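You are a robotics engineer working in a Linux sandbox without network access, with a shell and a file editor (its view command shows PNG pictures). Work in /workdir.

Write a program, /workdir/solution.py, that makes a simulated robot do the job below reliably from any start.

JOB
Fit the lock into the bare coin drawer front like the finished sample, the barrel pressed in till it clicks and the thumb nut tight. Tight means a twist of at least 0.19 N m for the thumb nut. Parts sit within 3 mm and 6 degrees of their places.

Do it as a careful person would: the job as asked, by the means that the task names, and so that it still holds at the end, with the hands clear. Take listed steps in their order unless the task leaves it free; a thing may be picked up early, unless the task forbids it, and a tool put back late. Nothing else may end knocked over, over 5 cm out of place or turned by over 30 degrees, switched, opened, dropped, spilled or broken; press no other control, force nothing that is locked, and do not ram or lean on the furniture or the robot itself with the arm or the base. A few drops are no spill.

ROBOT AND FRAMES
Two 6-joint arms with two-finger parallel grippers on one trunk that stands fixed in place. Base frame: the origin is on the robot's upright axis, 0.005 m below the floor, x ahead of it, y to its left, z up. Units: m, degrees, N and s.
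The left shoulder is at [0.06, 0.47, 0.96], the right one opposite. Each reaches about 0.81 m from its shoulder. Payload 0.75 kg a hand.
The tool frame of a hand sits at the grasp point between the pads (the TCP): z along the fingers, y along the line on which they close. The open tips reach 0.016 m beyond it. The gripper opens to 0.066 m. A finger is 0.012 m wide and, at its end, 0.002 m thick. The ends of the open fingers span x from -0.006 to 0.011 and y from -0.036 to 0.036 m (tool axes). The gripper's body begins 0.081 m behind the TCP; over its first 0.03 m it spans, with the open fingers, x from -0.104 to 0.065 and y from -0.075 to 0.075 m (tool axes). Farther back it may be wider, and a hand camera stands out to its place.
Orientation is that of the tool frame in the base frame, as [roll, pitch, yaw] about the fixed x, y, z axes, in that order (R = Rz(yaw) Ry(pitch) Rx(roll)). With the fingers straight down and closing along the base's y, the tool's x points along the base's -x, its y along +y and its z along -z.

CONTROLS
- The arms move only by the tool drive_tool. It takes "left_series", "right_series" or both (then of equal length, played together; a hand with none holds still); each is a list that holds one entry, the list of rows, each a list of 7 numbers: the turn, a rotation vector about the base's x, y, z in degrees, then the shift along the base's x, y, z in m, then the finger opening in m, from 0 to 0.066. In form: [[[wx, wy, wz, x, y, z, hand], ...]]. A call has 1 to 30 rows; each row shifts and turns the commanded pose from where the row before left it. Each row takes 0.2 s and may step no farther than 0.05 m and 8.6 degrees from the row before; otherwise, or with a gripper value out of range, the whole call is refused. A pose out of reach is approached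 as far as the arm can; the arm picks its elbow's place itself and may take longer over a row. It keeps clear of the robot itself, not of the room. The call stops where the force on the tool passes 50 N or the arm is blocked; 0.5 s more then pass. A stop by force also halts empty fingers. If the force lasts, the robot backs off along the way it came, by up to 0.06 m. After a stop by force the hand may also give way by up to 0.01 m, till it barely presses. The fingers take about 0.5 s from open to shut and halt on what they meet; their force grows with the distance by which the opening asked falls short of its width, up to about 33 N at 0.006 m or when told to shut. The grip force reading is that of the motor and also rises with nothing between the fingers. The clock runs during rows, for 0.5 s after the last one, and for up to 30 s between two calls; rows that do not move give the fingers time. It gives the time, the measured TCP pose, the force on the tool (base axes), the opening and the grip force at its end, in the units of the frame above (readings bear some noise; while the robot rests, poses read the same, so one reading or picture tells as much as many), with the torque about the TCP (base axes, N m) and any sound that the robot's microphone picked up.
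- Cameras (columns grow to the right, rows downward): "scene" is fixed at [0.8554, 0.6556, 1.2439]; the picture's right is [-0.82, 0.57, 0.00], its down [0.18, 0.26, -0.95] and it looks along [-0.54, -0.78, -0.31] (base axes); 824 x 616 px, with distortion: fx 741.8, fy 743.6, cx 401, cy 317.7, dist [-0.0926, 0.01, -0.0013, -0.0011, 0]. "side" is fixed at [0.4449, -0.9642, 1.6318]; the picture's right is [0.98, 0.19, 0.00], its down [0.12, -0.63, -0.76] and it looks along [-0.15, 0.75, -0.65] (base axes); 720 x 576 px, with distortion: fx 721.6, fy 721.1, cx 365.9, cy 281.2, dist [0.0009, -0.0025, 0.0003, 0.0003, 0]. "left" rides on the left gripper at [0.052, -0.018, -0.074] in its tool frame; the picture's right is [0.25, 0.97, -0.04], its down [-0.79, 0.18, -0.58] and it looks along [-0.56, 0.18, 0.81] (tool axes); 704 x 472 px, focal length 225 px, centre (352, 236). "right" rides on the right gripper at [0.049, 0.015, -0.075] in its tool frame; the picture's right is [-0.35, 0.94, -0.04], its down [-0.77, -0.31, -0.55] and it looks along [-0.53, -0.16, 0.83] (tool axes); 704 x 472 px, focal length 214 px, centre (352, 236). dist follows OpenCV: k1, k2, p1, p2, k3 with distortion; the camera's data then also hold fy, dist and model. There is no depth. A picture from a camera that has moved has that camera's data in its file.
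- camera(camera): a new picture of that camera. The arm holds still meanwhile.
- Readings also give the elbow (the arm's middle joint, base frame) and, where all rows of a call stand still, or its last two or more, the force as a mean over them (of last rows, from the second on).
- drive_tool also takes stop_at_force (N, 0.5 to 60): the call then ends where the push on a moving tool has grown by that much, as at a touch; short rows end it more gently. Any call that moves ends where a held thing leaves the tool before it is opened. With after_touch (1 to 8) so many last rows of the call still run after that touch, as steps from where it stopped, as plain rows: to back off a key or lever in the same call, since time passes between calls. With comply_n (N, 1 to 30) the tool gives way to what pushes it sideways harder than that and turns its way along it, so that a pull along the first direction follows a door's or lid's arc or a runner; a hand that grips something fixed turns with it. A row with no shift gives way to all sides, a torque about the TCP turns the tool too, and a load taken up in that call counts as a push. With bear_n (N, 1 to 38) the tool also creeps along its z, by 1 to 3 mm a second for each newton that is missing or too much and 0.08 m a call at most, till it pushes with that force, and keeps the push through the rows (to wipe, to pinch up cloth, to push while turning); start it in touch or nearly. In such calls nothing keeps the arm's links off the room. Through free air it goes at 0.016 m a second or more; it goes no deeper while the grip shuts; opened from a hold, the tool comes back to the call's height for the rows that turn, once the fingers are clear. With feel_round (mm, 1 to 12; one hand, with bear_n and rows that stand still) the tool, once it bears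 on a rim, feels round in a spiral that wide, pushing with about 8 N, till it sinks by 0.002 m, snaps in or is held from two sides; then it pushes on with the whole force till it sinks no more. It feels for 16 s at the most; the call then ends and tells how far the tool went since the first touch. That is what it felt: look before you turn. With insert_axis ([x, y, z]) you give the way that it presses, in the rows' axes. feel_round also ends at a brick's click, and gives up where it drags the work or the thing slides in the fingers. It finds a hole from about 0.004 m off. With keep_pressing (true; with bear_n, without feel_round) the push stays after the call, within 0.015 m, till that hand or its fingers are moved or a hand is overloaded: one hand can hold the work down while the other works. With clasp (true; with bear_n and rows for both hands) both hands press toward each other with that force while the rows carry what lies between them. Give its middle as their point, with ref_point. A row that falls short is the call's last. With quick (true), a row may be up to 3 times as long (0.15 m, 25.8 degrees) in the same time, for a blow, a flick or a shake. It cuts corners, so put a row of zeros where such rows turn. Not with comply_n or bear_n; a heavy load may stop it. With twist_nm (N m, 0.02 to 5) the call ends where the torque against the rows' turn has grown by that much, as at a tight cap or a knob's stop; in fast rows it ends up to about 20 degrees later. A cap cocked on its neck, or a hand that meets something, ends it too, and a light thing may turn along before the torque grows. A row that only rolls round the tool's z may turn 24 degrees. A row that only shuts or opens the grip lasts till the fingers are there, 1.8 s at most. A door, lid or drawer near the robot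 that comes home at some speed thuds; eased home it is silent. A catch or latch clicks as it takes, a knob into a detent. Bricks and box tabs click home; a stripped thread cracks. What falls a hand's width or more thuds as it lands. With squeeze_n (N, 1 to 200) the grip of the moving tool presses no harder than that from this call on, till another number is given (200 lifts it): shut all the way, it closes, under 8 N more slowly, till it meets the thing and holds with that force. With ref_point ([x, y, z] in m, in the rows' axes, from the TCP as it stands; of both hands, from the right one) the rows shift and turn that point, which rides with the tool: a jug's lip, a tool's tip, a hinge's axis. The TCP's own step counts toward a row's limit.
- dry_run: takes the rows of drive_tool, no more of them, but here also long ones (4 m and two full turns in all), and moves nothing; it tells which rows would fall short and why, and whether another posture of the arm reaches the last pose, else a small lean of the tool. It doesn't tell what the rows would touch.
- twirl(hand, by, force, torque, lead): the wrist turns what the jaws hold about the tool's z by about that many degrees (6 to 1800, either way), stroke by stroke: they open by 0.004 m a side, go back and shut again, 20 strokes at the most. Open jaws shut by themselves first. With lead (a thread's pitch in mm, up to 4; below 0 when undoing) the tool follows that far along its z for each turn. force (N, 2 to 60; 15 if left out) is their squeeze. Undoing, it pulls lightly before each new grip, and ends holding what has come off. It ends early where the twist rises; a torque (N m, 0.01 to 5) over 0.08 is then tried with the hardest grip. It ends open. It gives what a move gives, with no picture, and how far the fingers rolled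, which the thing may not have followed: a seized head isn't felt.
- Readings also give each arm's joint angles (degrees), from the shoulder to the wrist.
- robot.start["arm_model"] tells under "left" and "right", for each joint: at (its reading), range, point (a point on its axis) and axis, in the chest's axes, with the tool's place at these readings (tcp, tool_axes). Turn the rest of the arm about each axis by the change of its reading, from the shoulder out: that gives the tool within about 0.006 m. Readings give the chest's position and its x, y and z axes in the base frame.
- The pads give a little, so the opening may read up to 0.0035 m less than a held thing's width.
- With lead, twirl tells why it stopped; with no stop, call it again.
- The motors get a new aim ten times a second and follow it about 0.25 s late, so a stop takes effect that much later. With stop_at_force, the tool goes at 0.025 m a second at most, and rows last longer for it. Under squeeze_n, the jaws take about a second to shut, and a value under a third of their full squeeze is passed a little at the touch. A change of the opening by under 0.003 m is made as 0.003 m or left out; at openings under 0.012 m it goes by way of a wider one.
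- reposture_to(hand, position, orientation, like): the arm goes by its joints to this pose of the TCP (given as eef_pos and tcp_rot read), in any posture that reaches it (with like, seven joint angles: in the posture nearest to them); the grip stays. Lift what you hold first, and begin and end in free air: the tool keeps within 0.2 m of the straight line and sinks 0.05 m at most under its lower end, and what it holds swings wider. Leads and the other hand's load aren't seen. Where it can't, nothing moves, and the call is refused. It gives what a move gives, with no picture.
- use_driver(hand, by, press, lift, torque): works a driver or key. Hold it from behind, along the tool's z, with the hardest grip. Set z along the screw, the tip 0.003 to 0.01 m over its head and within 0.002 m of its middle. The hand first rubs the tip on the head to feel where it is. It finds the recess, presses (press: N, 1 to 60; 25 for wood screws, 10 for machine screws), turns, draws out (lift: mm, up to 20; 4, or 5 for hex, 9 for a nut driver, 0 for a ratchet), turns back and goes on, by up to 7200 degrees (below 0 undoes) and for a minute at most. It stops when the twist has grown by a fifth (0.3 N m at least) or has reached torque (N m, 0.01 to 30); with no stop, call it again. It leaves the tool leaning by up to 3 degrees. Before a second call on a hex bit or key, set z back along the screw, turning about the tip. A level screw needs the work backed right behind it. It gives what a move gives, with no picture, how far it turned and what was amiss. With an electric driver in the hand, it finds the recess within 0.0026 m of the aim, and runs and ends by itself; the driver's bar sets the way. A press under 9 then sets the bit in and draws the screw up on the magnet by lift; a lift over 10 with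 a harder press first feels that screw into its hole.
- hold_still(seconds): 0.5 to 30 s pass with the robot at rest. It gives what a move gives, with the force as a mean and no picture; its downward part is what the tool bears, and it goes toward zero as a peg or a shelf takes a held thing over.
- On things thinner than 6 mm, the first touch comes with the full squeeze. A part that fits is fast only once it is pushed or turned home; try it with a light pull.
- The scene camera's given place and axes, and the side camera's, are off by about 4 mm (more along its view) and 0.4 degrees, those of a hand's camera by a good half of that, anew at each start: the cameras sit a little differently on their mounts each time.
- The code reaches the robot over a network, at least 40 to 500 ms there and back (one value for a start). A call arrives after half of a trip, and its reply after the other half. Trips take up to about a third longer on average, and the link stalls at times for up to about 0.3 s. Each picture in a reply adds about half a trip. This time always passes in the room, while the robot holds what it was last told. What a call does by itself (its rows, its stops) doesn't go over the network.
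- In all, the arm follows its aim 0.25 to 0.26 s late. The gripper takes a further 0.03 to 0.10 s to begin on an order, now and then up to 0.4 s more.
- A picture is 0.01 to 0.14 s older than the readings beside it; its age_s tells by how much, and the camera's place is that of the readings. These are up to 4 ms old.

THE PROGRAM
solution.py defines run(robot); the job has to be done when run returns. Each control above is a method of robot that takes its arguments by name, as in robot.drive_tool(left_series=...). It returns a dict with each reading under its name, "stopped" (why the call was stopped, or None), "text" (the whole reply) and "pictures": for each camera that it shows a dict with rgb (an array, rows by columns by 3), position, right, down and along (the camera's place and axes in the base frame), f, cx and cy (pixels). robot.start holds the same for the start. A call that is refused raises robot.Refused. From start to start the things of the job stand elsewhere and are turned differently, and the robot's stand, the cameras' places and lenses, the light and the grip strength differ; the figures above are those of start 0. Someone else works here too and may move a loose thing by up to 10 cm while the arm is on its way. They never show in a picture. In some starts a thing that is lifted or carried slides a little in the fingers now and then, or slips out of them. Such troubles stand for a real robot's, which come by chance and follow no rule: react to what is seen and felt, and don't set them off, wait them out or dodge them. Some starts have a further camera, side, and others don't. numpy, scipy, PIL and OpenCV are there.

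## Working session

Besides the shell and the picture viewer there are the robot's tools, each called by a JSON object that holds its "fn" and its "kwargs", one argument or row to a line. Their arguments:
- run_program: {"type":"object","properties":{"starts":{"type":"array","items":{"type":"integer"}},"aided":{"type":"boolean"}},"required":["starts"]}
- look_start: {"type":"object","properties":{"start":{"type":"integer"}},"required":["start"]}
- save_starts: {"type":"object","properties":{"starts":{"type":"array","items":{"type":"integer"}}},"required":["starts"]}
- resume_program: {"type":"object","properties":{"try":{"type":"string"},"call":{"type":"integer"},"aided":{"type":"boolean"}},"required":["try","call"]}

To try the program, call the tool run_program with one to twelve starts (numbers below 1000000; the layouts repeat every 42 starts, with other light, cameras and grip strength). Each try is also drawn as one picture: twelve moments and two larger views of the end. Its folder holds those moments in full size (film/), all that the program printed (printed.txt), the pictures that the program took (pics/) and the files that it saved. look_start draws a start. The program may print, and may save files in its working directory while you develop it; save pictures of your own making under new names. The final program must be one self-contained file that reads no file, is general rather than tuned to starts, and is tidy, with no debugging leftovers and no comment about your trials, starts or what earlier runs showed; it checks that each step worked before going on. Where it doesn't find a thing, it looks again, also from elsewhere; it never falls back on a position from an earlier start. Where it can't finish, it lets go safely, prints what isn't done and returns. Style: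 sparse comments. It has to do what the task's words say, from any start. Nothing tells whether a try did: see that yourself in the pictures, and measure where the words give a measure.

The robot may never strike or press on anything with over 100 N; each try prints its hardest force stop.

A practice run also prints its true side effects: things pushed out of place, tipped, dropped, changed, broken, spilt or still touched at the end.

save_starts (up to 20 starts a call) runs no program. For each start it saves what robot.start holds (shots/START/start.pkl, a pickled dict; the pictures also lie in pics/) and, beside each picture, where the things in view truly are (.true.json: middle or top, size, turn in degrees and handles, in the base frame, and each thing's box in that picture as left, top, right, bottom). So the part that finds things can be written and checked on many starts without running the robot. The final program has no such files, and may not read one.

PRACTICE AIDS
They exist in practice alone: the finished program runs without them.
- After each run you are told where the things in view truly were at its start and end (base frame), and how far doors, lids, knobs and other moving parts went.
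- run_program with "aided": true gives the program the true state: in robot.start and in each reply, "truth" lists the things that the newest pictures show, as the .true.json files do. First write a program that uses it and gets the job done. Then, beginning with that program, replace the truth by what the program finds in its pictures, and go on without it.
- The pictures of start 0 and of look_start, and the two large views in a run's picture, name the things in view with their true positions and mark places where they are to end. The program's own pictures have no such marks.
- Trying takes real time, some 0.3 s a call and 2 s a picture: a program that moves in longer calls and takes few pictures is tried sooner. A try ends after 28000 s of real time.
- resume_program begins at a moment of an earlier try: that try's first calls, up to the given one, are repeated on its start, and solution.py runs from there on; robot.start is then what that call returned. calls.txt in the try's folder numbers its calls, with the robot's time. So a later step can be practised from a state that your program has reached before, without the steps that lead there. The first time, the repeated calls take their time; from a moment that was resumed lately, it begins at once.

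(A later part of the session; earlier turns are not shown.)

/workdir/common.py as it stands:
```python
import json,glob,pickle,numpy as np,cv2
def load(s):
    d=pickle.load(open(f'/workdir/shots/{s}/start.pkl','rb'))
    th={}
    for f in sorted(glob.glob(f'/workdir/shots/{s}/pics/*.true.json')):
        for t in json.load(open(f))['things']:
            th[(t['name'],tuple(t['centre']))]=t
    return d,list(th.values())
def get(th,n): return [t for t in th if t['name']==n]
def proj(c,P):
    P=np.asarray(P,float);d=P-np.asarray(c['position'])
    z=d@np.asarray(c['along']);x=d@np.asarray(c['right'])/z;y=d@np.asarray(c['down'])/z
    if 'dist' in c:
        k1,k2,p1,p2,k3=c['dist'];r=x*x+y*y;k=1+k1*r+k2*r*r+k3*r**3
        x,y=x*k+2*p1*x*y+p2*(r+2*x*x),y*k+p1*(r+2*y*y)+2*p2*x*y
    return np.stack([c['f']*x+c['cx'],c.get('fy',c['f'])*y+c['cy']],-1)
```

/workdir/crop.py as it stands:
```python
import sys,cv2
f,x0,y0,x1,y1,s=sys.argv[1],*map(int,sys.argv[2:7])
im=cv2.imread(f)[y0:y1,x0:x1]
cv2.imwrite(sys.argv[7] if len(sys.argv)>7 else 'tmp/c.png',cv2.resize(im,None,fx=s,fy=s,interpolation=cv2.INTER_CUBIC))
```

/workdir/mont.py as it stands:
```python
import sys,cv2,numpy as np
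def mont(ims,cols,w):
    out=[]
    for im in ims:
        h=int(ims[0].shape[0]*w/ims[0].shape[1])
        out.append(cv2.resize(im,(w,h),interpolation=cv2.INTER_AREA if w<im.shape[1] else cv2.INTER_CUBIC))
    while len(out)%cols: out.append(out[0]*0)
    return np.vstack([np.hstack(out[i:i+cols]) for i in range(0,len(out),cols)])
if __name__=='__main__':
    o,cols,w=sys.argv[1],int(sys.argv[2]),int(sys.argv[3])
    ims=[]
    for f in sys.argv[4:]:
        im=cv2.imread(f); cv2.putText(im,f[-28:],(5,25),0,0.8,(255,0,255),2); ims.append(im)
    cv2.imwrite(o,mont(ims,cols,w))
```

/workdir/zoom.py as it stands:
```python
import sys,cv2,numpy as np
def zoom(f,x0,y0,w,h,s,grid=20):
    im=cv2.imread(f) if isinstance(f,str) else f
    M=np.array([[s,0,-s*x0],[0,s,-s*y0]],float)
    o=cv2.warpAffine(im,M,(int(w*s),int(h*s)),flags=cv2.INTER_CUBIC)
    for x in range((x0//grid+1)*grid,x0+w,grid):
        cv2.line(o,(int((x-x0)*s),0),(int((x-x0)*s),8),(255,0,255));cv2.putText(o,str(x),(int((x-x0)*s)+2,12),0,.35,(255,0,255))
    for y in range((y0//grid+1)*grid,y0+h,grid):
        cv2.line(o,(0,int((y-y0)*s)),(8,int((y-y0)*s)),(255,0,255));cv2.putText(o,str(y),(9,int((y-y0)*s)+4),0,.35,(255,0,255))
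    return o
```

View /workdir/tmp/c.png

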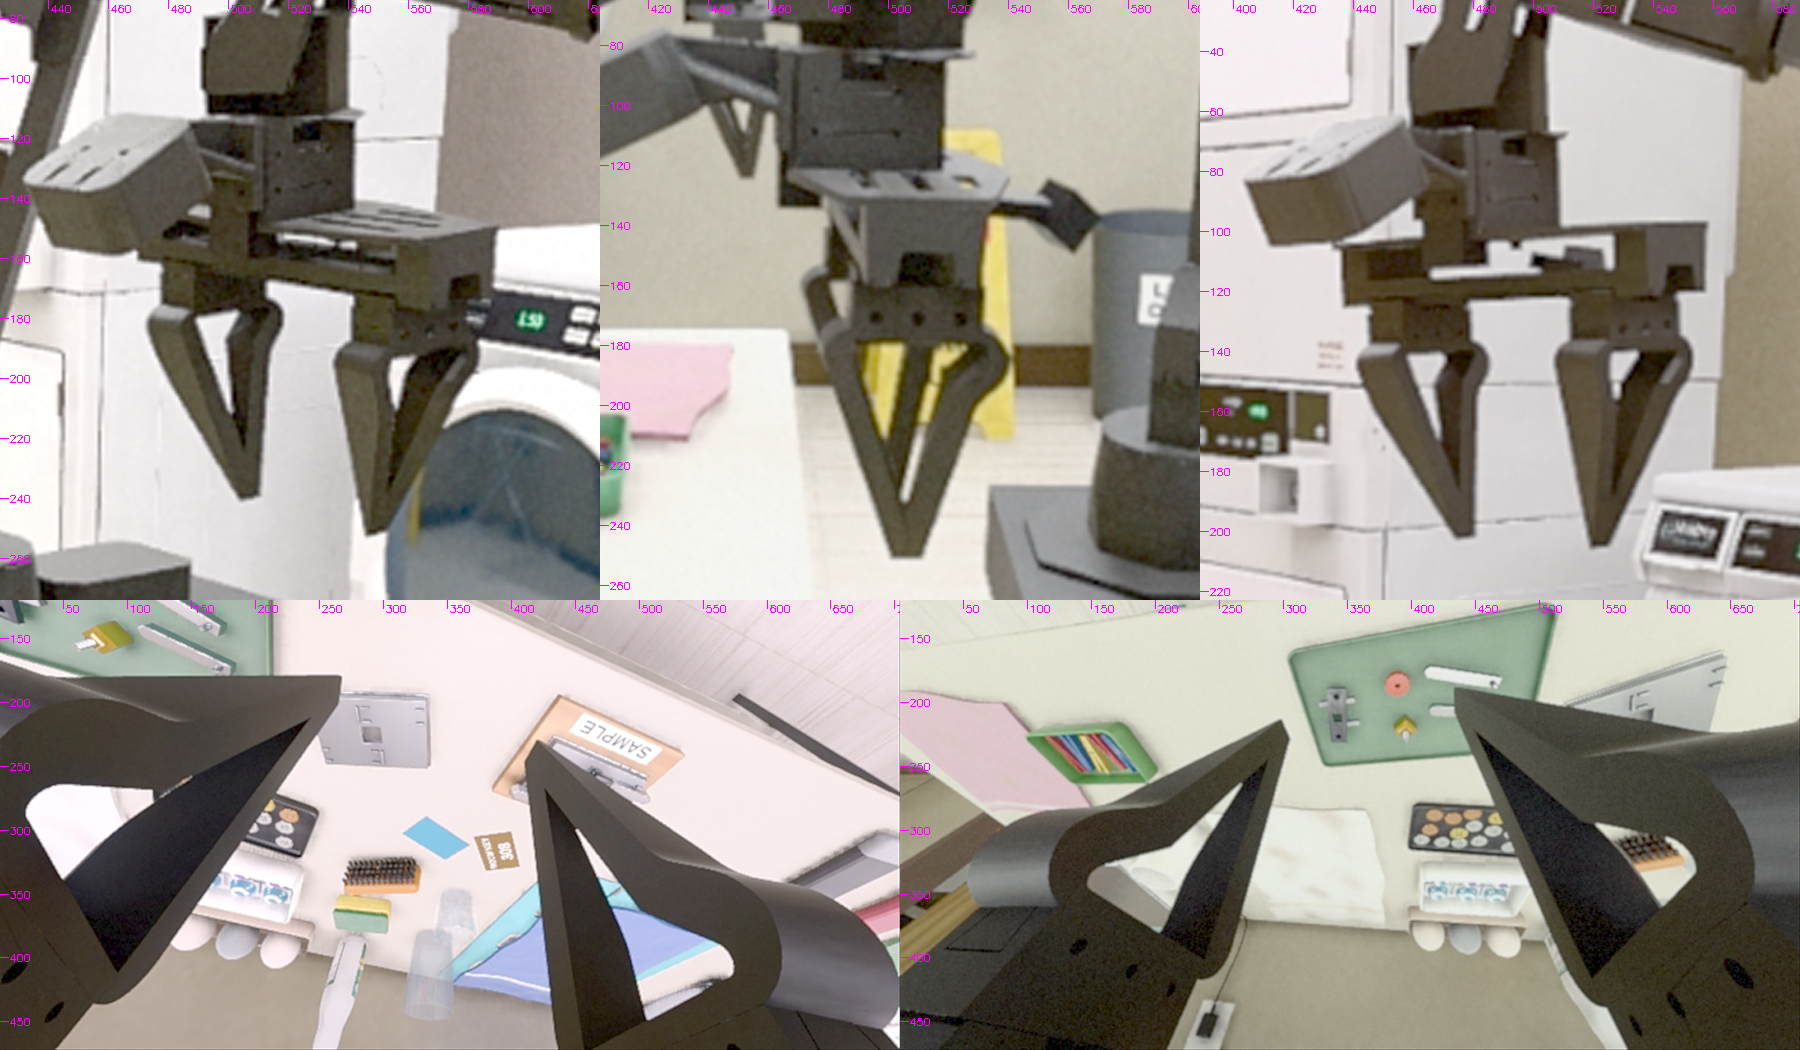

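```bash
cd /workdir
cat > geo.py <<'E'
import numpy as np, cv2
from scipy.spatial.transform import Rotation as Ro
def rot(v): return cv2.Rodrigues(np.asarray(v,float))[0]
def logr(R): return Ro.from_matrix(R).as_rotvec()
def pose(R=np.eye(3),p=(0,0,0)):
    T=np.eye(4);T[:3,:3]=R;T[:3,3]=p;return T
def inv(T): return pose(T[:3,:3].T,-T[:3,:3].T@T[:3,3])
def tf(T,P): return P@T[:3,:3].T+T[:3,3]
def tw(v): return pose(rot(v[:3]),v[3:6])
def flat(x,y,z,yaw): return pose(rot([0,0,yaw]),[x,y,z])
def rect(a,b,x=0,y=0): return np.array([[x-a/2,y-b/2],[x+a/2,y-b/2],[x+a/2,y+b/2],[x-a/2,y+b/2]])
def circ(d,x=0,y=0,n=20):
    a=np.arange(n)*2*np.pi/n;return np.c_[x+d/2*np.cos(a),y+d/2*np.sin(a)]
def planes(poly):
    e=np.roll(poly,-1,0)-poly;n=np.c_[e[:,1],-e[:,0]];n/=np.linalg.norm(n,axis=1)[:,None]
    return np.c_[n,np.zeros(len(n)),-(n*poly).sum(1)]
class Shape:
    def __init__(s,counts=None):
        s.P=[];s.T=[];s.solids=[];s.cyl=[];s.counts=[];s.fixed=counts;s.tag=[]
    def line(s,a,b,tag=''):
        a=np.array(a,float);b=np.array(b,float);L=np.linalg.norm(b-a)
        n=s.fixed[len(s.counts)] if s.fixed else max(1,int(round(min(L/2,6+L/5))));s.counts.append(n)
        for t in (np.arange(n)+.5)/n: s.P.append(a+(b-a)*t);s.T.append((b-a)/L);s.tag.append(tag)
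    def ring(s,poly,z,tag=''):
        for a,b in zip(poly,np.roll(poly,-1,0)): s.line([*a,z],[*b,z],tag)
    def prism(s,poly,z0,z1,holes=(),tag='',foot=True):
        s.ring(poly,z1,tag+'_top')
        if foot: s.ring(poly,z0,tag+'_foot')
        if len(poly)>8: s.cyl.append((poly.mean(0),np.linalg.norm((poly[0]+poly[1])/2-poly.mean(0)),z0,z1,tag))
        elif z1-z0>3.5:
            for a in poly: s.line([*a,z0],[*a,z1],tag+'_vert')
        for h in holes: s.ring(h,z1,tag+'_hole');s.ring(h,z0,tag+'_holefoot')
        s.solids.append((np.r_[planes(poly),[[0,0,1,-z1],[0,0,-1,z0]]],[planes(h) for h in holes]))
        return s
    def edges(s,eye):
        P=list(s.P);T=list(s.T);tag=list(s.tag)
        for c,r,z0,z1,t in s.cyl:
            d=eye[:2]-c;D=max(np.linalg.norm(d),r*1.001);a=np.arctan2(d[1],d[0]);b=np.arccos(r/D)
            for q in (a-b,a+b):
                for z in z0+(z1-z0)*(np.arange(6)+.5)/6: P.append([c[0]+r*np.cos(q),c[1]+r*np.sin(q),z]);T.append([0,0,1]);tag.append(t+'_sil')
        return np.array(P),np.array(T,float),np.array(tag)
    def hides(s,P,eye,grow=-0.25):
        out=np.zeros(len(P),bool);D=eye-P
        for pl,holes in s.solids:
            a=P@pl[:,:3].T+pl[:,3]-grow;b=D@pl[:,:3].T;b=np.where(abs(b)<1e-9,1e-9,b);t=-a/b
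            t0=np.maximum(np.where(b<0,t,0).max(1),0);t1=np.minimum(np.where(b>0,t,1).min(1),1);hit=t0<t1
            for h in holes:
                ins=lambda t:((P+D*t[:,None])@h[:,:3].T+h[:,3]+grow<0).all(1)
                hit&=~(ins(t0)&ins(t1))
            out|=hit
        return out
G=dict(front=dict(lz=3,bl=120,bw=88,bz=12,hole=21,ly=27,gap=14,lw=3,ll=10,lx0=0,lx1=54,sx=-9.5,sw=3,sl=20,top=17),
 barrel=dict(w=20,h=22,bw=12,bh=27,sd=6,top=40),
 bar=dict(w=12,h=12,px=-32,pd=5.5,top=21,cl=4,cw=4),
 cam=dict(w=22,h=6,sq=13,hy=27,hd=8),
 nut=dict(d=27,h=14,hd=6.5))
def build(name,g=None,counts=None):
    g=g or G[name];s=Shape(counts);globals().update(g)
    if name=='front':
        s.prism(rect(126,94),0,lz,tag='lip');s.prism(rect(bl,bw),lz,bz,[rect(hole,hole)],tag='body')
        for k in (1,-1):
            for x in (lx0,lx1):
                for y in (ly-(gap+lw)/2,ly+(gap+lw)/2): s.prism(rect(ll,lw,k*x,k*y),bz,top,tag='lug')
            s.prism(rect(sw,sl,k*sx,k*ly),bz,top,tag='stop')
    if name=='barrel':
        s.prism(rect(w,w),0,h,tag='body').prism(rect(bw,bw),h,bh,tag='boss').prism(circ(sd,n=12),bh,top,tag='stud')
    if name=='bar':
        s.prism(np.array([[-39,-w/2],[39-cl,-w/2],[39,-cw/2],[39,cw/2],[39-cl,w/2],[-39,w/2]]),0,h,tag='body').prism(circ(pd,px,n=12),h,top,tag='pin')
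    if name=='cam': s.prism(rect(w,74),0,h,[rect(sq,sq),circ(hd,0,hy,12),circ(hd,0,-hy,12)],tag='body')
    if name=='nut': s.prism(circ(d,n=36),0,h,[circ(hd,n=12)],tag='body')
    return s
class View:
    def __init__(s,c):
        s.rgb=c['rgb'];s.f=np.array([c['f'],c.get('fy',c['f'])]);s.c=np.array([c['cx'],c['cy']])-0.5
        if 'dist' in c:
            K=np.array([[s.f[0],0,s.c[0]],[0,s.f[1],s.c[1]],[0,0,1]]);s.rgb=cv2.undistort(s.rgb,K,np.array(c['dist'],float))
        U,_,V=np.linalg.svd(np.array([c['right'],c['down'],c['along']]).T);s.T=pose(U@V,np.array(c['position'])*1000)
        s.im=cv2.GaussianBlur(s.rgb.astype(np.float32),(0,0),0.6)
    def px(s,Q): return Q[:,:2]/Q[:,2:]*s.f+s.c
    def normals(s,Q,T):
        t=s.px(Q+T*0.1)-s.px(Q);L=np.linalg.norm(t,axis=1)[:,None]+1e-9;t/=L;return np.c_[-t[:,1],t[:,0]]
    def match(s,u,n,R,sig):
        d=np.arange(-R-1,R+1.01,0.5);t=np.c_[n[:,1],-n[:,0]];I=0
        for k in (-1,0,1):
            m=(u[:,None]+n[:,None]*d[None,:,None]+k*t[:,None]).astype(np.float32);I=I+cv2.remap(s.im,m[...,0],m[...,1],cv2.INTER_LINEAR,borderMode=cv2.BORDER_REPLICATE)/3
        g=np.linalg.norm(I[:,2:]-I[:,:-2],axis=2)/1.73;d=d[2:-2];a,b,c=g[:,:-2],g[:,1:-1],g[:,2:]
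        sc=np.where((b>=a)&(b>c)&(b>2.5),b/(b+15),0)*np.exp(-.5*(d/sig)**2);j=sc.argmax(1);i=np.arange(len(u))
        a,b,c=a[i,j],b[i,j],c[i,j];off=d[j]+0.25*(a-c)/np.minimum(a-2*b+c,-1e-6)
        ok=sc[i,j]>0;return np.where(ok,off,0),np.where(ok,b/(b+8),0)
def visible(v,sh,T,others=()):
    """T: body->camera, may include scale"""
    Ti=np.linalg.inv(T);eye=Ti[:3,3];P,Tn,tag=sh.edges(eye);Q=tf(T,P);ok=~sh.hides(P,eye)&(Q[:,2]>10)
    for o,To,grow in others:
        Oi=np.linalg.inv(To);ok&=~o.hides(tf(Oi,Q),Oi[:3,3],grow)
    u=v.px(Q);h,w=v.im.shape[:2];ok&=(u[:,0]>3)&(u[:,1]>3)&(u[:,0]<w-4)&(u[:,1]<h-4)
    return P,Q,u,v.normals(Q,Tn@T[:3,:3].T),ok,tag
def fit(v,sh,T,sig,others=(),Rs=(8,6,4,3,2,2,2),mask=None):
    T0=T;x=np.zeros(6)
    for R in Rs:
        T=T0@tw(x);P,Q,u,n,ok,tag=visible(v,sh,T,others)
        if mask is not None: ok[ok]&=~mask[u[ok,1].astype(int),u[ok,0].astype(int)]
        if ok.sum()<8: return T,0
        P,u,n=P[ok],u[ok],n[ok];off,w=v.match(u,n,R,R*.7);tg=u+n*off[:,None]
        f=lambda x:((v.px(tf(T0@tw(x),P))-tg)*n).sum(1)
        J=np.array([(f(x+e*1e-4)-f(x))/1e-4 for e in np.eye(6)]).T
        for it in range(4):
            r=f(x);W=w/(1+(r/(R*.3))**2)
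            x=x-np.linalg.solve(J.T@(J*W[:,None])+np.diag(1/np.square(sig)),J.T@(W*r)+x/np.square(sig))
    return T0@tw(x),float((w*(abs(f(x))<1)).mean())
def draw(v,items,box=None,s=3):
    us=[]
    for sh,T,others in items:
        P,Q,u,n,ok,tag=visible(v,sh,T,others);us.append((u[ok],n[ok]))
    u=np.vstack([a for a,b in us]);n=np.vstack([b for a,b in us])
    if box is None or np.isscalar(box):
        size=box or 400;lo=u.min(0);hi=u.max(0);r=(hi-lo).max()/2+10;c=(lo+hi)/2;box=(*(c-r),2*r,2*r);s=size/(2*r)
    M=np.array([[s,0,-s*box[0]],[0,s,-s*box[1]]],float);o=cv2.warpAffine(v.rgb[...,::-1],M,(int(round(box[2]*s)),int(round(box[3]*s))),flags=cv2.INTER_CUBIC)
    for p in (u-box[:2])*s: cv2.circle(o,tuple((p*16).astype(int)),14,(255,0,255),-1,cv2.LINE_AA,4)
    return o
E
cat > t1.py <<'E'
from geo import *
from mont import mont
import pickle
log=pickle.load(open('runs/004_start19/log.pkl','rb'))
k=132/126;S=np.diag([k,k,k,1]);sh=build('front');ims=[];rs=[]
rng=np.random.default_rng(0)
for r in log[:7]:
    v=View(r['pictures']['left']);mask=cv2.dilate(cv2.morphologyEx((v.rgb.max(2)<50).astype(np.uint8),cv2.MORPH_OPEN,np.ones((9,9))),np.ones((7,7)))>0
    T0=inv(v.T)@flat(407,121,853,np.radians(-97))@S
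    best=max((fit(v,sh,T0@tw(rng.normal(size=6)*[.03,.03,.03,6,6,4]),[.1,.1,.1,20,20,20],mask=mask) for i in range(40)),key=lambda a:a[1])
    E=np.linalg.inv(T0)@best[0];print(best[1],np.degrees(logr(E[:3,:3])).round(1),E[:3,3].round(1))
    ims.append(draw(v,[(sh,best[0],())],620))
cv2.imwrite('tmp/c.png',mont(ims[1:4],3,620))
E
time python3 t1.py
```

```text
0.6587257385253906 [-0.9 -0.7 -0.5] [ 4.4 -2.7  3.4]
0.5819023847579956 [-0.9 -1.5  0.3] [ 1.8 -0.8  2.9]
0.5556132197380066 [-1.3 -1.1  0.4] [ 3.2 -1.8  3.3]
0.5514713525772095 [-4.5 -2.2 -0.5] [ 2.8 -2.7  3.8]
0.5761939883232117 [-3.9 -1.9 -0. ] [ 1.9 -3.9  2.8]
0.46526724100112915 [-0.3  2.5 -0.8] [-1.5 -3.9 -4.5]
0.6448417901992798 [-1.6 -1.7 -0.4] [ 3.6 -5.   4. ]
real	0m7.595s
user	0m7.711s
sys	0m0.072s
```

View /workdir/tmp/c.png

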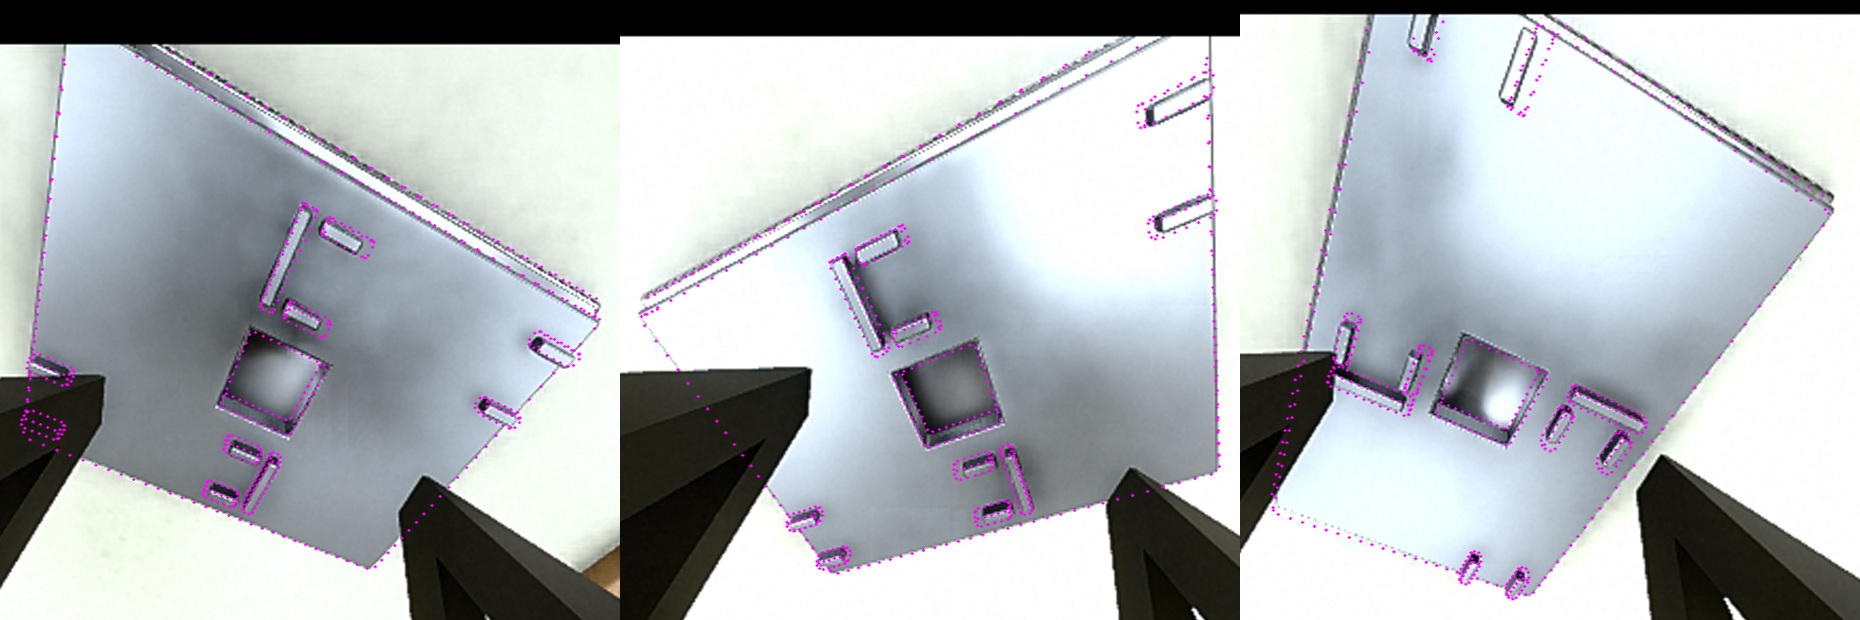

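```bash
cd /workdir; cat > kin.py <<'E'
from geo import *
J6=[0,1,3,4,5,6]
class Kin:
    def __init__(s,start,h):
        m=start['arm_model'][h];s.h=h;s.q0=np.radians(m['at'])[J6];s.lim=np.radians(m['range'])[J6]
        o=np.array([0,0,960.]);s.pt=np.array(m['point'])[J6]*1000+o;s.ax=np.array(m['axis'])[J6];s.ax/=np.linalg.norm(s.ax,axis=1)[:,None]
        s.T0=read(start,h)
    def fk(s,q,jac=False):
        T=np.eye(4);A=[];P=[]
        for a,p,d in zip(s.ax,s.pt,q-s.q0):
            A.append(T[:3,:3]@a);P.append(tf(T,p));R=rot(a*d);T=T@pose(R,p-R@p)
        T=T@s.T0
        if jac==2: return T,np.array(A),np.array(P)
        if jac: A=np.array(A);return T,np.c_[A,np.cross(A,T[:3,3]-np.array(P))].T
        return T
    def ik(s,T,q):
        w=np.array([200,200,200,1,1,1.])
        for i in range(60):
            F,J=s.fk(q,1);e=np.r_[logr(T[:3,:3]@F[:3,:3].T),T[:3,3]-F[:3,3]]*w
            if np.linalg.norm(e)<0.01: break
            J=J*w[:,None];d=np.linalg.solve(J.T@J+4*np.eye(6),J.T@e);q=q+d*min(1,.3/abs(d).max())
        return q
def read(r,h): return pose(Ro.from_euler('xyz',r[h+'_tcp_rot'],degrees=True).as_matrix(),np.array(r[h+'_eef_pos'])*1000)
def joints(r,h): return np.radians(r[h+'_joint angles'])[J6]
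def ori(yaw,tilt=0,az=0):
    return rot(np.radians(tilt)*np.array([np.sin(np.radians(az)),-np.cos(np.radians(az)),0]))@Ro.from_euler('xyz',[180,0,180+yaw],degrees=True).as_matrix()
E
cat > solution.py <<'E'
import sys; sys.path.insert(0,'/workdir')
from kin import *
import pickle
def run(robot):
    log=[];K={h:Kin(robot.start,h) for h in('left','right')};cmd={h:K[h].T0 for h in K};qc={h:K[h].q0 for h in K};st={'r':robot.start}
    rng=np.random.default_rng(int(robot.start['left_eef_pos'][0]*1e4))
    def path(h,Ts,w,tag):
        rows=[]
        for T in Ts:
            rows.append([*np.degrees(logr(T[:3,:3]@cmd[h][:3,:3].T)),*((T[:3,3]-cmd[h][:3,3])/1000),w/1000]);cmd[h]=T
        for i in range(0,len(rows),30): r=robot.drive_tool(**{h+'_series':[[list(map(float,x)) for x in rows[i:i+30]]]})
        st['r']=r
        if r['stopped'] or 'short' in r['text']: print(r['text'])
        log.append(dict(h=h,cmd=cmd[h],qc=qc[h],r=r,tag=tag))
    def go(h,T,w=66):
        q=K[h].ik(T,K[h].q0*[1,1,1,1,1,0]);q0=qc[h];n=int(np.degrees(np.linalg.norm((q-q0)*[2,2,2,1,1,1]))/6)+3;qc[h]=q
        path(h,[K[h].fk(q0+(q-q0)*t) for t in np.r_[np.arange(1,n+1)/n,1]],w,'go')
    def dither(h,w):
        a=np.radians([.7,.7,1.2,2.5,2.5,2.5]);n=6
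        path(h,[K[h].fk(qc[h]+a*(1-i/n)*(-1)**i) for i in range(n+1) for _ in range(2)],w,'dither')
    def pic(h):
        r=robot.camera(camera=h);log[-1]['pic']=r['pictures'][h];log[-1]['truth']=r['truth']
    T={t['name']:t for t in robot.start['truth']}
    for h,names in (('left',['bare coin drawer front']*9+['lock sample']*5),('right',['lock barrel','lock cam','thumb nut','locking bar']*3)):
        home=cmd[h]
        for i,name in enumerate(names):
            c=np.array(T[name]['centre'])*1000;c[2]=1000*T['lock barrel' if h=='right' else name]['foot_top_z'][1]+rng.choice([35,45,60,100])
            d=c-K[h].pt[1];az=np.degrees(np.arctan2(d[1],d[0]))
            for k in range(1000):
                R=ori(az+rng.uniform(-150,150),rng.uniform(0,30+k/30),az+rng.uniform(-90,90))
                if np.linalg.norm(d-R[:,2]*200)<592: break
            w=rng.choice([66,66,50,40,27,20,12]) if i%2 else 66
            up=cmd[h].copy();up[2,3]=max(up[2,3],970);up[:2,3]-=(up[:2,3]-K[h].pt[1,:2])*0.08
            go(h,up,w);go(h,pose(R,c),w);pic(h)
            if i%3==0: dither(h,w);pic(h)
        up=cmd[h].copy();up[2,3]=1000;up[:2,3]-=(up[:2,3]-K[h].pt[1,:2])*0.15;go(h,up);go(h,home)
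    pickle.dump((robot.start,log),open('log.pkl','wb'))
E
```

```text
(no output)
```

{"fn": "run_program", "kwargs": {
  "starts": [1,6,12,36,21],
  "aided": true
}}

```text
start 1: the program crashed; ended at 6 s after 4 calls; force stops 0; side effects: none; picture: runs/005_start1/film.png
truly, at the start (base frame, m): bare coin drawer front middle [0.465, 0.091, 0.862], turned -76.0 degrees; locking bar middle [0.38, -0.088, 0.868], turned -111.0 degrees; locking bar middle [0.422, -0.085, 0.868], turned -104.0 degrees; lock cam middle [0.4, -0.228, 0.868], turned 77.0 degrees; lock barrel middle [0.429, -0.152, 0.877], turned 37.0 degrees; thumb nut middle [0.374, -0.154, 0.865], turned -155.0 degrees; green parts tray middle [0.403, -0.14, 0.861], turned -93.0 degrees; lock sample middle [0.448, 0.329, 0.882], turned -98.0 degrees; laundry token middle [0.604, -0.128, 0.859], turned 89.0 degrees; laundry token middle [0.608, -0.072, 0.859], turned 94.0 degrees; laundry token middle [0.616, -0.1, 0.859], turned -125.0 degrees; room key card middle [0.626, 0.201, 0.854], turned -118.0 degrees; laundry token middle [0.641, -0.137, 0.859], turned -56.0 degrees; dollar coin middle [0.622, -0.035, 0.859], turned 109.0 degrees; quarter coin middle [0.638, -0.069, 0.859], turned 125.0 degrees; room key card middle [0.625, 0.294, 0.854], turned -149.0 degrees
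truly, at the end (base frame, m): bare coin drawer front middle [0.465, 0.091, 0.862], turned -76.0 degrees; locking bar middle [0.38, -0.088, 0.868], turned -111.0 degrees; locking bar middle [0.422, -0.085, 0.868], turned -104.0 degrees; lock cam middle [0.4, -0.228, 0.868], turned 77.0 degrees; lock barrel middle [0.429, -0.152, 0.877], turned 37.0 degrees; thumb nut middle [0.374, -0.154, 0.865], turned -155.0 degrees; laundry token middle [0.636, -0.003, 0.859], turned 167.0 degrees; dollar coin middle [0.622, -0.035, 0.859], turned 109.0 degrees; room key card middle [0.626, 0.201, 0.854], turned -118.0 degrees; green parts tray middle [0.403, -0.14, 0.861], turned -93.0 degrees; laundry token middle [0.608, -0.072, 0.859], turned 94.0 degrees; quarter coin middle [0.665, -0.01, 0.859], turned 87.0 degrees; quarter coin middle [0.653, -0.04, 0.859], turned 2.0 degrees; quarter coin middle [0.638, -0.069, 0.859], turned 125.0 degrees; laundry token middle [0.616, -0.1, 0.859], turned -125.0 degrees; lock sample middle [0.448, 0.329, 0.882], turned -98.0 degrees
Traceback (most recent call last):
  File "solution.py", line 35, in run
    if i%3==0: dither(h,w);pic(h)
               ~~~~~~^^^^^
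  File "solution.py", line 20, in dither
    path(h,[K[h].fk(qc[h]+a*(1-i/n)*(-1)**i) for i in range(n+1) for _ in range(2)],w,'dither')
    ~~~~^^^^^^^^^^^^^^^^^^^^^^^^^^^^^^^^^^^^^^^^^^^^^^^^^^^^^^^^^^^^^^^^^^^^^^^^^^^^^^^^^^^^^^^
  File "solution.py", line 11, in path
    for i in range(0,len(rows),30): r=robot.drive_tool(**{h+'_series':[[list(map(float,x)) for x in rows[i:i+30]]]})
                                      ~~~~~~~~~~~~~~~~^^^^^^^^^^^^^^^^^^^^^^^^^^^^^^^^^^^^^^^^^^^^^^^^^^^^^^^^^^^^^^
Refused: row 3 steps farther than a row can; nothing moved

start 6: the program crashed; ended at 7 s after 4 calls; force stops 0; side effects: none; picture: runs/005_start6/film.png
truly, at the start (base frame, m): bare coin drawer front middle [0.405, 0.135, 0.877], turned -68.0 degrees; locking bar middle [0.419, -0.038, 0.882], turned -155.0 degrees; locking bar middle [0.476, -0.025, 0.882], turned 107.0 degrees; lock cam middle [0.442, -0.17, 0.882], turned -84.0 degrees; lock barrel middle [0.448, -0.107, 0.892], turned 107.0 degrees; thumb nut middle [0.407, -0.095, 0.879], turned -143.0 degrees; lock sample middle [0.376, 0.352, 0.896], turned -110.0 degrees; green parts tray middle [0.438, -0.088, 0.875], turned -87.0 degrees; room key card middle [0.519, 0.239, 0.869], turned -28.0 degrees; room key card middle [0.522, 0.349, 0.869], turned -97.0 degrees; dollar coin middle [0.604, 0.076, 0.873], turned 127.0 degrees; laundry token middle [0.608, 0.109, 0.873], turned -176.0 degrees; laundry token middle [0.6, 0.038, 0.873], turned 112.0 degrees; laundry token middle [0.616, 0.015, 0.873], turned -107.0 degrees; quarter coin middle [0.629, 0.049, 0.873], turned 142.0 degrees; quarter coin middle [0.637, 0.111, 0.873], turned 104.0 degrees
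truly, at the end (base frame, m): bare coin drawer front middle [0.405, 0.135, 0.877], turned -68.0 degrees; locking bar middle [0.419, -0.038, 0.882], turned -155.0 degrees; locking bar middle [0.476, -0.025, 0.882], turned 107.0 degrees; lock cam middle [0.442, -0.17, 0.882], turned -84.0 degrees; lock barrel middle [0.448, -0.107, 0.892], turned 107.0 degrees; thumb nut middle [0.407, -0.095, 0.879], turned -143.0 degrees; room key card middle [0.519, 0.239, 0.869], turned -28.0 degrees; laundry token middle [0.608, 0.109, 0.873], turned -176.0 degrees; dollar coin middle [0.604, 0.076, 0.873], turned 127.0 degrees; lock sample middle [0.376, 0.352, 0.896], turned -110.0 degrees; laundry token middle [0.6, 0.038, 0.873], turned 112.0 degrees; green parts tray middle [0.438, -0.088, 0.875], turned -87.0 degrees; quarter coin middle [0.637, 0.111, 0.873], turned 104.0 degrees; quarter coin middle [0.635, 0.081, 0.873], turned 19.0 degrees; quarter coin middle [0.629, 0.049, 0.873], turned 142.0 degrees; laundry token middle [0.616, 0.015, 0.873], turned -107.0 degrees
Traceback (most recent call last):
  File "solution.py", line 35, in run
    if i%3==0: dither(h,w);pic(h)
               ~~~~~~^^^^^
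  File "solution.py", line 20, in dither
    path(h,[K[h].fk(qc[h]+a*(1-i/n)*(-1)**i) for i in range(n+1) for _ in range(2)],w,'dither')
    ~~~~^^^^^^^^^^^^^^^^^^^^^^^^^^^^^^^^^^^^^^^^^^^^^^^^^^^^^^^^^^^^^^^^^^^^^^^^^^^^^^^^^^^^^^^
  File "solution.py", line 11, in path
    for i in range(0,len(rows),30): r=robot.drive_tool(**{h+'_series':[[list(map(float,x)) for x in rows[i:i+30]]]})
                                      ~~~~~~~~~~~~~~~~^^^^^^^^^^^^^^^^^^^^^^^^^^^^^^^^^^^^^^^^^^^^^^^^^^^^^^^^^^^^^^
Refused: row 3 steps farther than a row can; nothing moved

start 12: the program crashed; ended at 7 s after 4 calls; force stops 0; side effects: none; picture: runs/005_start12/film.png
truly, at the start (base frame, m): bare coin drawer front middle [0.428, 0.15, 0.873], turned -95.0 degrees; locking bar middle [0.402, -0.051, 0.879], turned -51.0 degrees; locking bar middle [0.452, -0.11, 0.879], turned -103.0 degrees; lock cam middle [0.372, -0.226, 0.88], turned 88.0 degrees; lock barrel middle [0.407, -0.188, 0.888], turned 3.0 degrees; thumb nut middle [0.336, -0.146, 0.876], turned 41.0 degrees; green parts tray middle [0.4, -0.14, 0.872], turned -105.0 degrees; lock sample middle [0.413, 0.358, 0.891], turned -77.0 degrees; laundry token middle [0.574, -0.086, 0.87], turned 97.0 degrees; dollar coin middle [0.579, 0.003, 0.87], turned 117.0 degrees; laundry token middle [0.569, -0.033, 0.87], turned 102.0 degrees; laundry token middle [0.589, 0.035, 0.87], turned 174.0 degrees; laundry token middle [0.582, -0.058, 0.87], turned -117.0 degrees; quarter coin middle [0.6, -0.027, 0.87], turned 133.0 degrees; quarter coin middle [0.613, 0.002, 0.87], turned 10.0 degrees; quarter coin middle [0.62, 0.032, 0.87], turned 95.0 degrees
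truly, at the end (base frame, m): bare coin drawer front middle [0.428, 0.15, 0.873], turned -95.0 degrees; locking bar middle [0.402, -0.051, 0.879], turned -51.0 degrees; locking bar middle [0.452, -0.11, 0.879], turned -103.0 degrees; lock cam middle [0.372, -0.226, 0.88], turned 88.0 degrees; lock barrel middle [0.407, -0.188, 0.888], turned 3.0 degrees; thumb nut middle [0.336, -0.146, 0.876], turned 41.0 degrees; laundry token middle [0.589, 0.035, 0.87], turned 174.0 degrees; lock sample middle [0.413, 0.358, 0.891], turned -77.0 degrees; room key card middle [0.621, 0.219, 0.866], turned -64.0 degrees; dollar coin middle [0.579, 0.003, 0.87], turned 117.0 degrees; green parts tray middle [0.4, -0.14, 0.872], turned -105.0 degrees; quarter coin middle [0.62, 0.032, 0.87], turned 95.0 degrees; laundry token middle [0.569, -0.033, 0.87], turned 102.0 degrees; quarter coin middle [0.613, 0.002, 0.87], turned 10.0 degrees; quarter coin middle [0.6, -0.027, 0.87], turned 133.0 degrees; coin tray middle [0.612, -0.028, 0.872], turned 86.0 degrees
Traceback (most recent call last):
  File "solution.py", line 35, in run
    if i%3==0: dither(h,w);pic(h)
               ~~~~~~^^^^^
  File "solution.py", line 20, in dither
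    path(h,[K[h].fk(qc[h]+a*(1-i/n)*(-1)**i) for i in range(n+1) for _ in range(2)],w,'dither')
    ~~~~^^^^^^^^^^^^^^^^^^^^^^^^^^^^^^^^^^^^^^^^^^^^^^^^^^^^^^^^^^^^^^^^^^^^^^^^^^^^^^^^^^^^^^^
  File "solution.py", line 11, in path
    for i in range(0,len(rows),30): r=robot.drive_tool(**{h+'_series':[[list(map(float,x)) for x in rows[i:i+30]]]})
                                      ~~~~~~~~~~~~~~~~^^^^^^^^^^^^^^^^^^^^^^^^^^^^^^^^^^^^^^^^^^^^^^^^^^^^^^^^^^^^^^
Refused: row 3 steps farther than a row can; nothing moved

start 36: the program crashed; ended at 11 s after 5 calls; force stops 0; side effects: none; picture: runs/005_start36/film.png
truly, at the start (base frame, m): bare coin drawer front middle [0.408, 0.139, 0.86], turned -108.0 degrees; locking bar middle [0.374, -0.093, 0.866], turned 111.0 degrees; locking bar middle [0.409, -0.093, 0.866], turned -84.0 degrees; lock cam middle [0.379, -0.21, 0.866], turned 82.0 degrees; lock barrel middle [0.415, -0.163, 0.876], turned 4.0 degrees; thumb nut middle [0.357, -0.161, 0.862], turned -145.0 degrees; green parts tray middle [0.39, -0.136, 0.858], turned -95.0 degrees; lock sample middle [0.432, 0.314, 0.88], turned -108.0 degrees; room key card middle [0.566, 0.235, 0.852], turned -139.0 degrees; laundry token middle [0.59, 0.038, 0.856], turned -179.0 degrees; laundry token middle [0.578, -0.03, 0.856], turned 109.0 degrees; dollar coin middle [0.584, 0.006, 0.856], turned 123.0 degrees; laundry token middle [0.588, -0.081, 0.856], turned 103.0 degrees; laundry token middle [0.593, -0.053, 0.856], turned -111.0 degrees; quarter coin middle [0.621, 0.038, 0.856], turned 101.0 degrees; lint brush middle [0.656, 0.22, 0.869], turned 117.0 degrees
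truly, at the end (base frame, m): bare coin drawer front middle [0.408, 0.139, 0.86], turned -108.0 degrees; locking bar middle [0.374, -0.093, 0.866], turned 111.0 degrees; locking bar middle [0.409, -0.093, 0.866], turned -84.0 degrees; lock cam middle [0.379, -0.21, 0.866], turned 82.0 degrees; lock barrel middle [0.415, -0.163, 0.876], turned 4.0 degrees; thumb nut middle [0.357, -0.161, 0.862], turned -145.0 degrees; lock sample middle [0.432, 0.314, 0.88], turned -108.0 degrees; room key card middle [0.566, 0.235, 0.852], turned -139.0 degrees; laundry token middle [0.59, 0.038, 0.856], turned -179.0 degrees; dollar coin middle [0.584, 0.006, 0.856], turned 123.0 degrees; quarter coin middle [0.621, 0.038, 0.856], turned 101.0 degrees; green parts tray middle [0.39, -0.136, 0.858], turned -95.0 degrees; laundry token middle [0.578, -0.03, 0.856], turned 109.0 degrees; quarter coin middle [0.617, 0.009, 0.856], turned 16.0 degrees; quarter coin middle [0.608, -0.021, 0.856], turned 139.0 degrees; lint brush middle [0.656, 0.22, 0.869], turned 117.0 degrees
Traceback (most recent call last):
  File "solution.py", line 35, in run
    if i%3==0: dither(h,w);pic(h)
               ~~~~~~^^^^^
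  File "solution.py", line 20, in dither
    path(h,[K[h].fk(qc[h]+a*(1-i/n)*(-1)**i) for i in range(n+1) for _ in range(2)],w,'dither')
    ~~~~^^^^^^^^^^^^^^^^^^^^^^^^^^^^^^^^^^^^^^^^^^^^^^^^^^^^^^^^^^^^^^^^^^^^^^^^^^^^^^^^^^^^^^^
  File "solution.py", line 11, in path
    for i in range(0,len(rows),30): r=robot.drive_tool(**{h+'_series':[[list(map(float,x)) for x in rows[i:i+30]]]})
                                      ~~~~~~~~~~~~~~~~^^^^^^^^^^^^^^^^^^^^^^^^^^^^^^^^^^^^^^^^^^^^^^^^^^^^^^^^^^^^^^
Refused: row 3 steps farther than a row can; nothing moved

start 21: the program crashed; ended at 9 s after 4 calls; force stops 0; side effects: none; picture: runs/005_start21/film.png
truly, at the start (base frame, m): bare coin drawer front middle [0.44, 0.048, 0.868], turned -99.0 degrees; locking bar middle [0.381, -0.127, 0.875], turned 94.0 degrees; locking bar middle [0.453, -0.106, 0.875], turned 68.0 degrees; lock cam middle [0.448, -0.259, 0.875], turned 107.0 degrees; lock barrel middle [0.451, -0.181, 0.884], turned -43.0 degrees; thumb nut middle [0.396, -0.201, 0.871], turned -18.0 degrees; green parts tray middle [0.442, -0.175, 0.867], turned -87.0 degrees; lock sample middle [0.476, 0.268, 0.888], turned -70.0 degrees; laundry token middle [0.605, -0.135, 0.865], turned 88.0 degrees; laundry token middle [0.618, -0.106, 0.865], turned -126.0 degrees; laundry token middle [0.61, -0.076, 0.865], turned 93.0 degrees; laundry token middle [0.644, -0.146, 0.865], turned -57.0 degrees; quarter coin middle [0.671, -0.164, 0.865], turned -169.0 degrees; quarter coin middle [0.642, -0.074, 0.865], turned 123.0 degrees; dollar coin middle [0.659, -0.099, 0.865], turned -94.0 degrees; dollar coin middle [0.626, -0.037, 0.865], turned 108.0 degrees
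truly, at the end (base frame, m): bare coin drawer front middle [0.44, 0.048, 0.868], turned -99.0 degrees; locking bar middle [0.381, -0.127, 0.875], turned 94.0 degrees; locking bar middle [0.453, -0.106, 0.875], turned 68.0 degrees; lock cam middle [0.448, -0.259, 0.875], turned 107.0 degrees; lock barrel middle [0.451, -0.181, 0.884], turned -43.0 degrees; thumb nut middle [0.396, -0.201, 0.871], turned -18.0 degrees; room key card middle [0.609, 0.151, 0.86], turned -73.0 degrees; dollar coin middle [0.626, -0.037, 0.865], turned 108.0 degrees; laundry token middle [0.642, -0.004, 0.865], turned 165.0 degrees; laundry token middle [0.61, -0.076, 0.865], turned 93.0 degrees; lock sample middle [0.476, 0.268, 0.888], turned -70.0 degrees; green parts tray middle [0.442, -0.175, 0.867], turned -87.0 degrees; quarter coin middle [0.642, -0.074, 0.865], turned 123.0 degrees; laundry token middle [0.618, -0.106, 0.865], turned -126.0 degrees; quarter coin middle [0.659, -0.043, 0.865], turned 1.0 degrees; quarter coin middle [0.671, -0.012, 0.865], turned 86.0 degrees
Traceback (most recent call last):
  File "solution.py", line 35, in run
    if i%3==0: dither(h,w);pic(h)
               ~~~~~~^^^^^
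  File "solution.py", line 20, in dither
    path(h,[K[h].fk(qc[h]+a*(1-i/n)*(-1)**i) for i in range(n+1) for _ in range(2)],w,'dither')
    ~~~~^^^^^^^^^^^^^^^^^^^^^^^^^^^^^^^^^^^^^^^^^^^^^^^^^^^^^^^^^^^^^^^^^^^^^^^^^^^^^^^^^^^^^^^
  File "solution.py", line 11, in path
    for i in range(0,len(rows),30): r=robot.drive_tool(**{h+'_series':[[list(map(float,x)) for x in rows[i:i+30]]]})
                                      ~~~~~~~~~~~~~~~~^^^^^^^^^^^^^^^^^^^^^^^^^^^^^^^^^^^^^^^^^^^^^^^^^^^^^^^^^^^^^^
Refused: row 3 steps farther than a row can; nothing moved
```

```bash
cd /workdir; rm -rf runs/005_*; python3 - <<'E'
s=open('solution.py').read()
s=s.replace("path(h,[K[h].fk(qc[h]+a*(1-i/n)*(-1)**i) for i in range(n+1) for _ in range(2)],w,'dither')","path(h,[K[h].fk(qc[h]+a*(1-i/n)*(-1)**i*m) for i in range(n) for m in (1,1,0)],w,'dither')")
open('solution.py','w').write(s)
E
```

```text
(no output)
```

{"fn": "run_program", "kwargs": {
  "starts": [5],
  "aided": true
}}

```text
start 5: the program ran to its end; ended at 321 s after 117 calls; force stops 0; side effects: none; picture: runs/006_start5/film.png
truly, at the start (base frame, m): bare coin drawer front middle [0.489, 0.116, 0.859], turned -92.0 degrees; locking bar middle [0.472, -0.132, 0.865], turned -21.0 degrees; locking bar middle [0.524, -0.095, 0.865], turned 103.0 degrees; lock cam middle [0.515, -0.262, 0.866], turned -116.0 degrees; lock barrel middle [0.533, -0.198, 0.875], turned 32.0 degrees; thumb nut middle [0.475, -0.181, 0.862], turned -61.0 degrees; lock sample middle [0.481, 0.285, 0.879], turned -96.0 degrees; green parts tray middle [0.498, -0.175, 0.858], turned -83.0 degrees
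truly, at the end (base frame, m): bare coin drawer front middle [0.489, 0.116, 0.859], turned -92.0 degrees; locking bar middle [0.472, -0.132, 0.865], turned -21.0 degrees; locking bar middle [0.524, -0.095, 0.865], turned 103.0 degrees; lock cam middle [0.515, -0.262, 0.866], turned -116.0 degrees; lock barrel middle [0.533, -0.198, 0.875], turned 32.0 degrees; thumb nut middle [0.475, -0.181, 0.862], turned -61.0 degrees; lock sample middle [0.481, 0.285, 0.879], turned -96.0 degrees; green parts tray middle [0.498, -0.175, 0.858], turned -83.0 degrees
clock: 308.6
left_eef_pos: [0.2661, 0.1166, 1.0995]
left_tcp_rot: [179.2, -0.7, 179.7]
left_contact_force: [-4.3, 7.9, -5.7]
left_moment: [-0.15, -0.2, -0.02]
left_width: 0.066
left_gripper_force: 0.0
left_joint angles: [59.7, 11.6, 0.0, 67.5, 0.2, 102.1, 59.4]
left_elbow: [0.1198, 0.368, 1.242]
right_eef_pos: [0.4715, -0.1154, 0.9636]
right_tcp_rot: [-167.2, -8.1, 28.7]
right_contact_force: [-11.0, -7.9, -2.9]
right_moment: [0.12, -0.18, -0.05]
right_width: 0.0398
right_gripper_force: 0.0
right_joint angles: [36.5, 32.0, 0.0, 63.0, 12.0, 75.4, -175.2]
right_elbow: [0.228, -0.3451, 1.183]
right hand out of reach, approached as far as the arm can: row 1 (row 1: joint 6 at its end (1 is at the shoulder); short by 0.001 m and 5.0 degrees)
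right joints allow a turn about the tool's z of: [350.0, 0.0]
chest position: [-0.0001, -0.0, 0.9599]
chest axes: [[1.0, 0.0, 0.0], [0.0, 1.0, 0.0], [0.0, 0.0, 1.0]]
```

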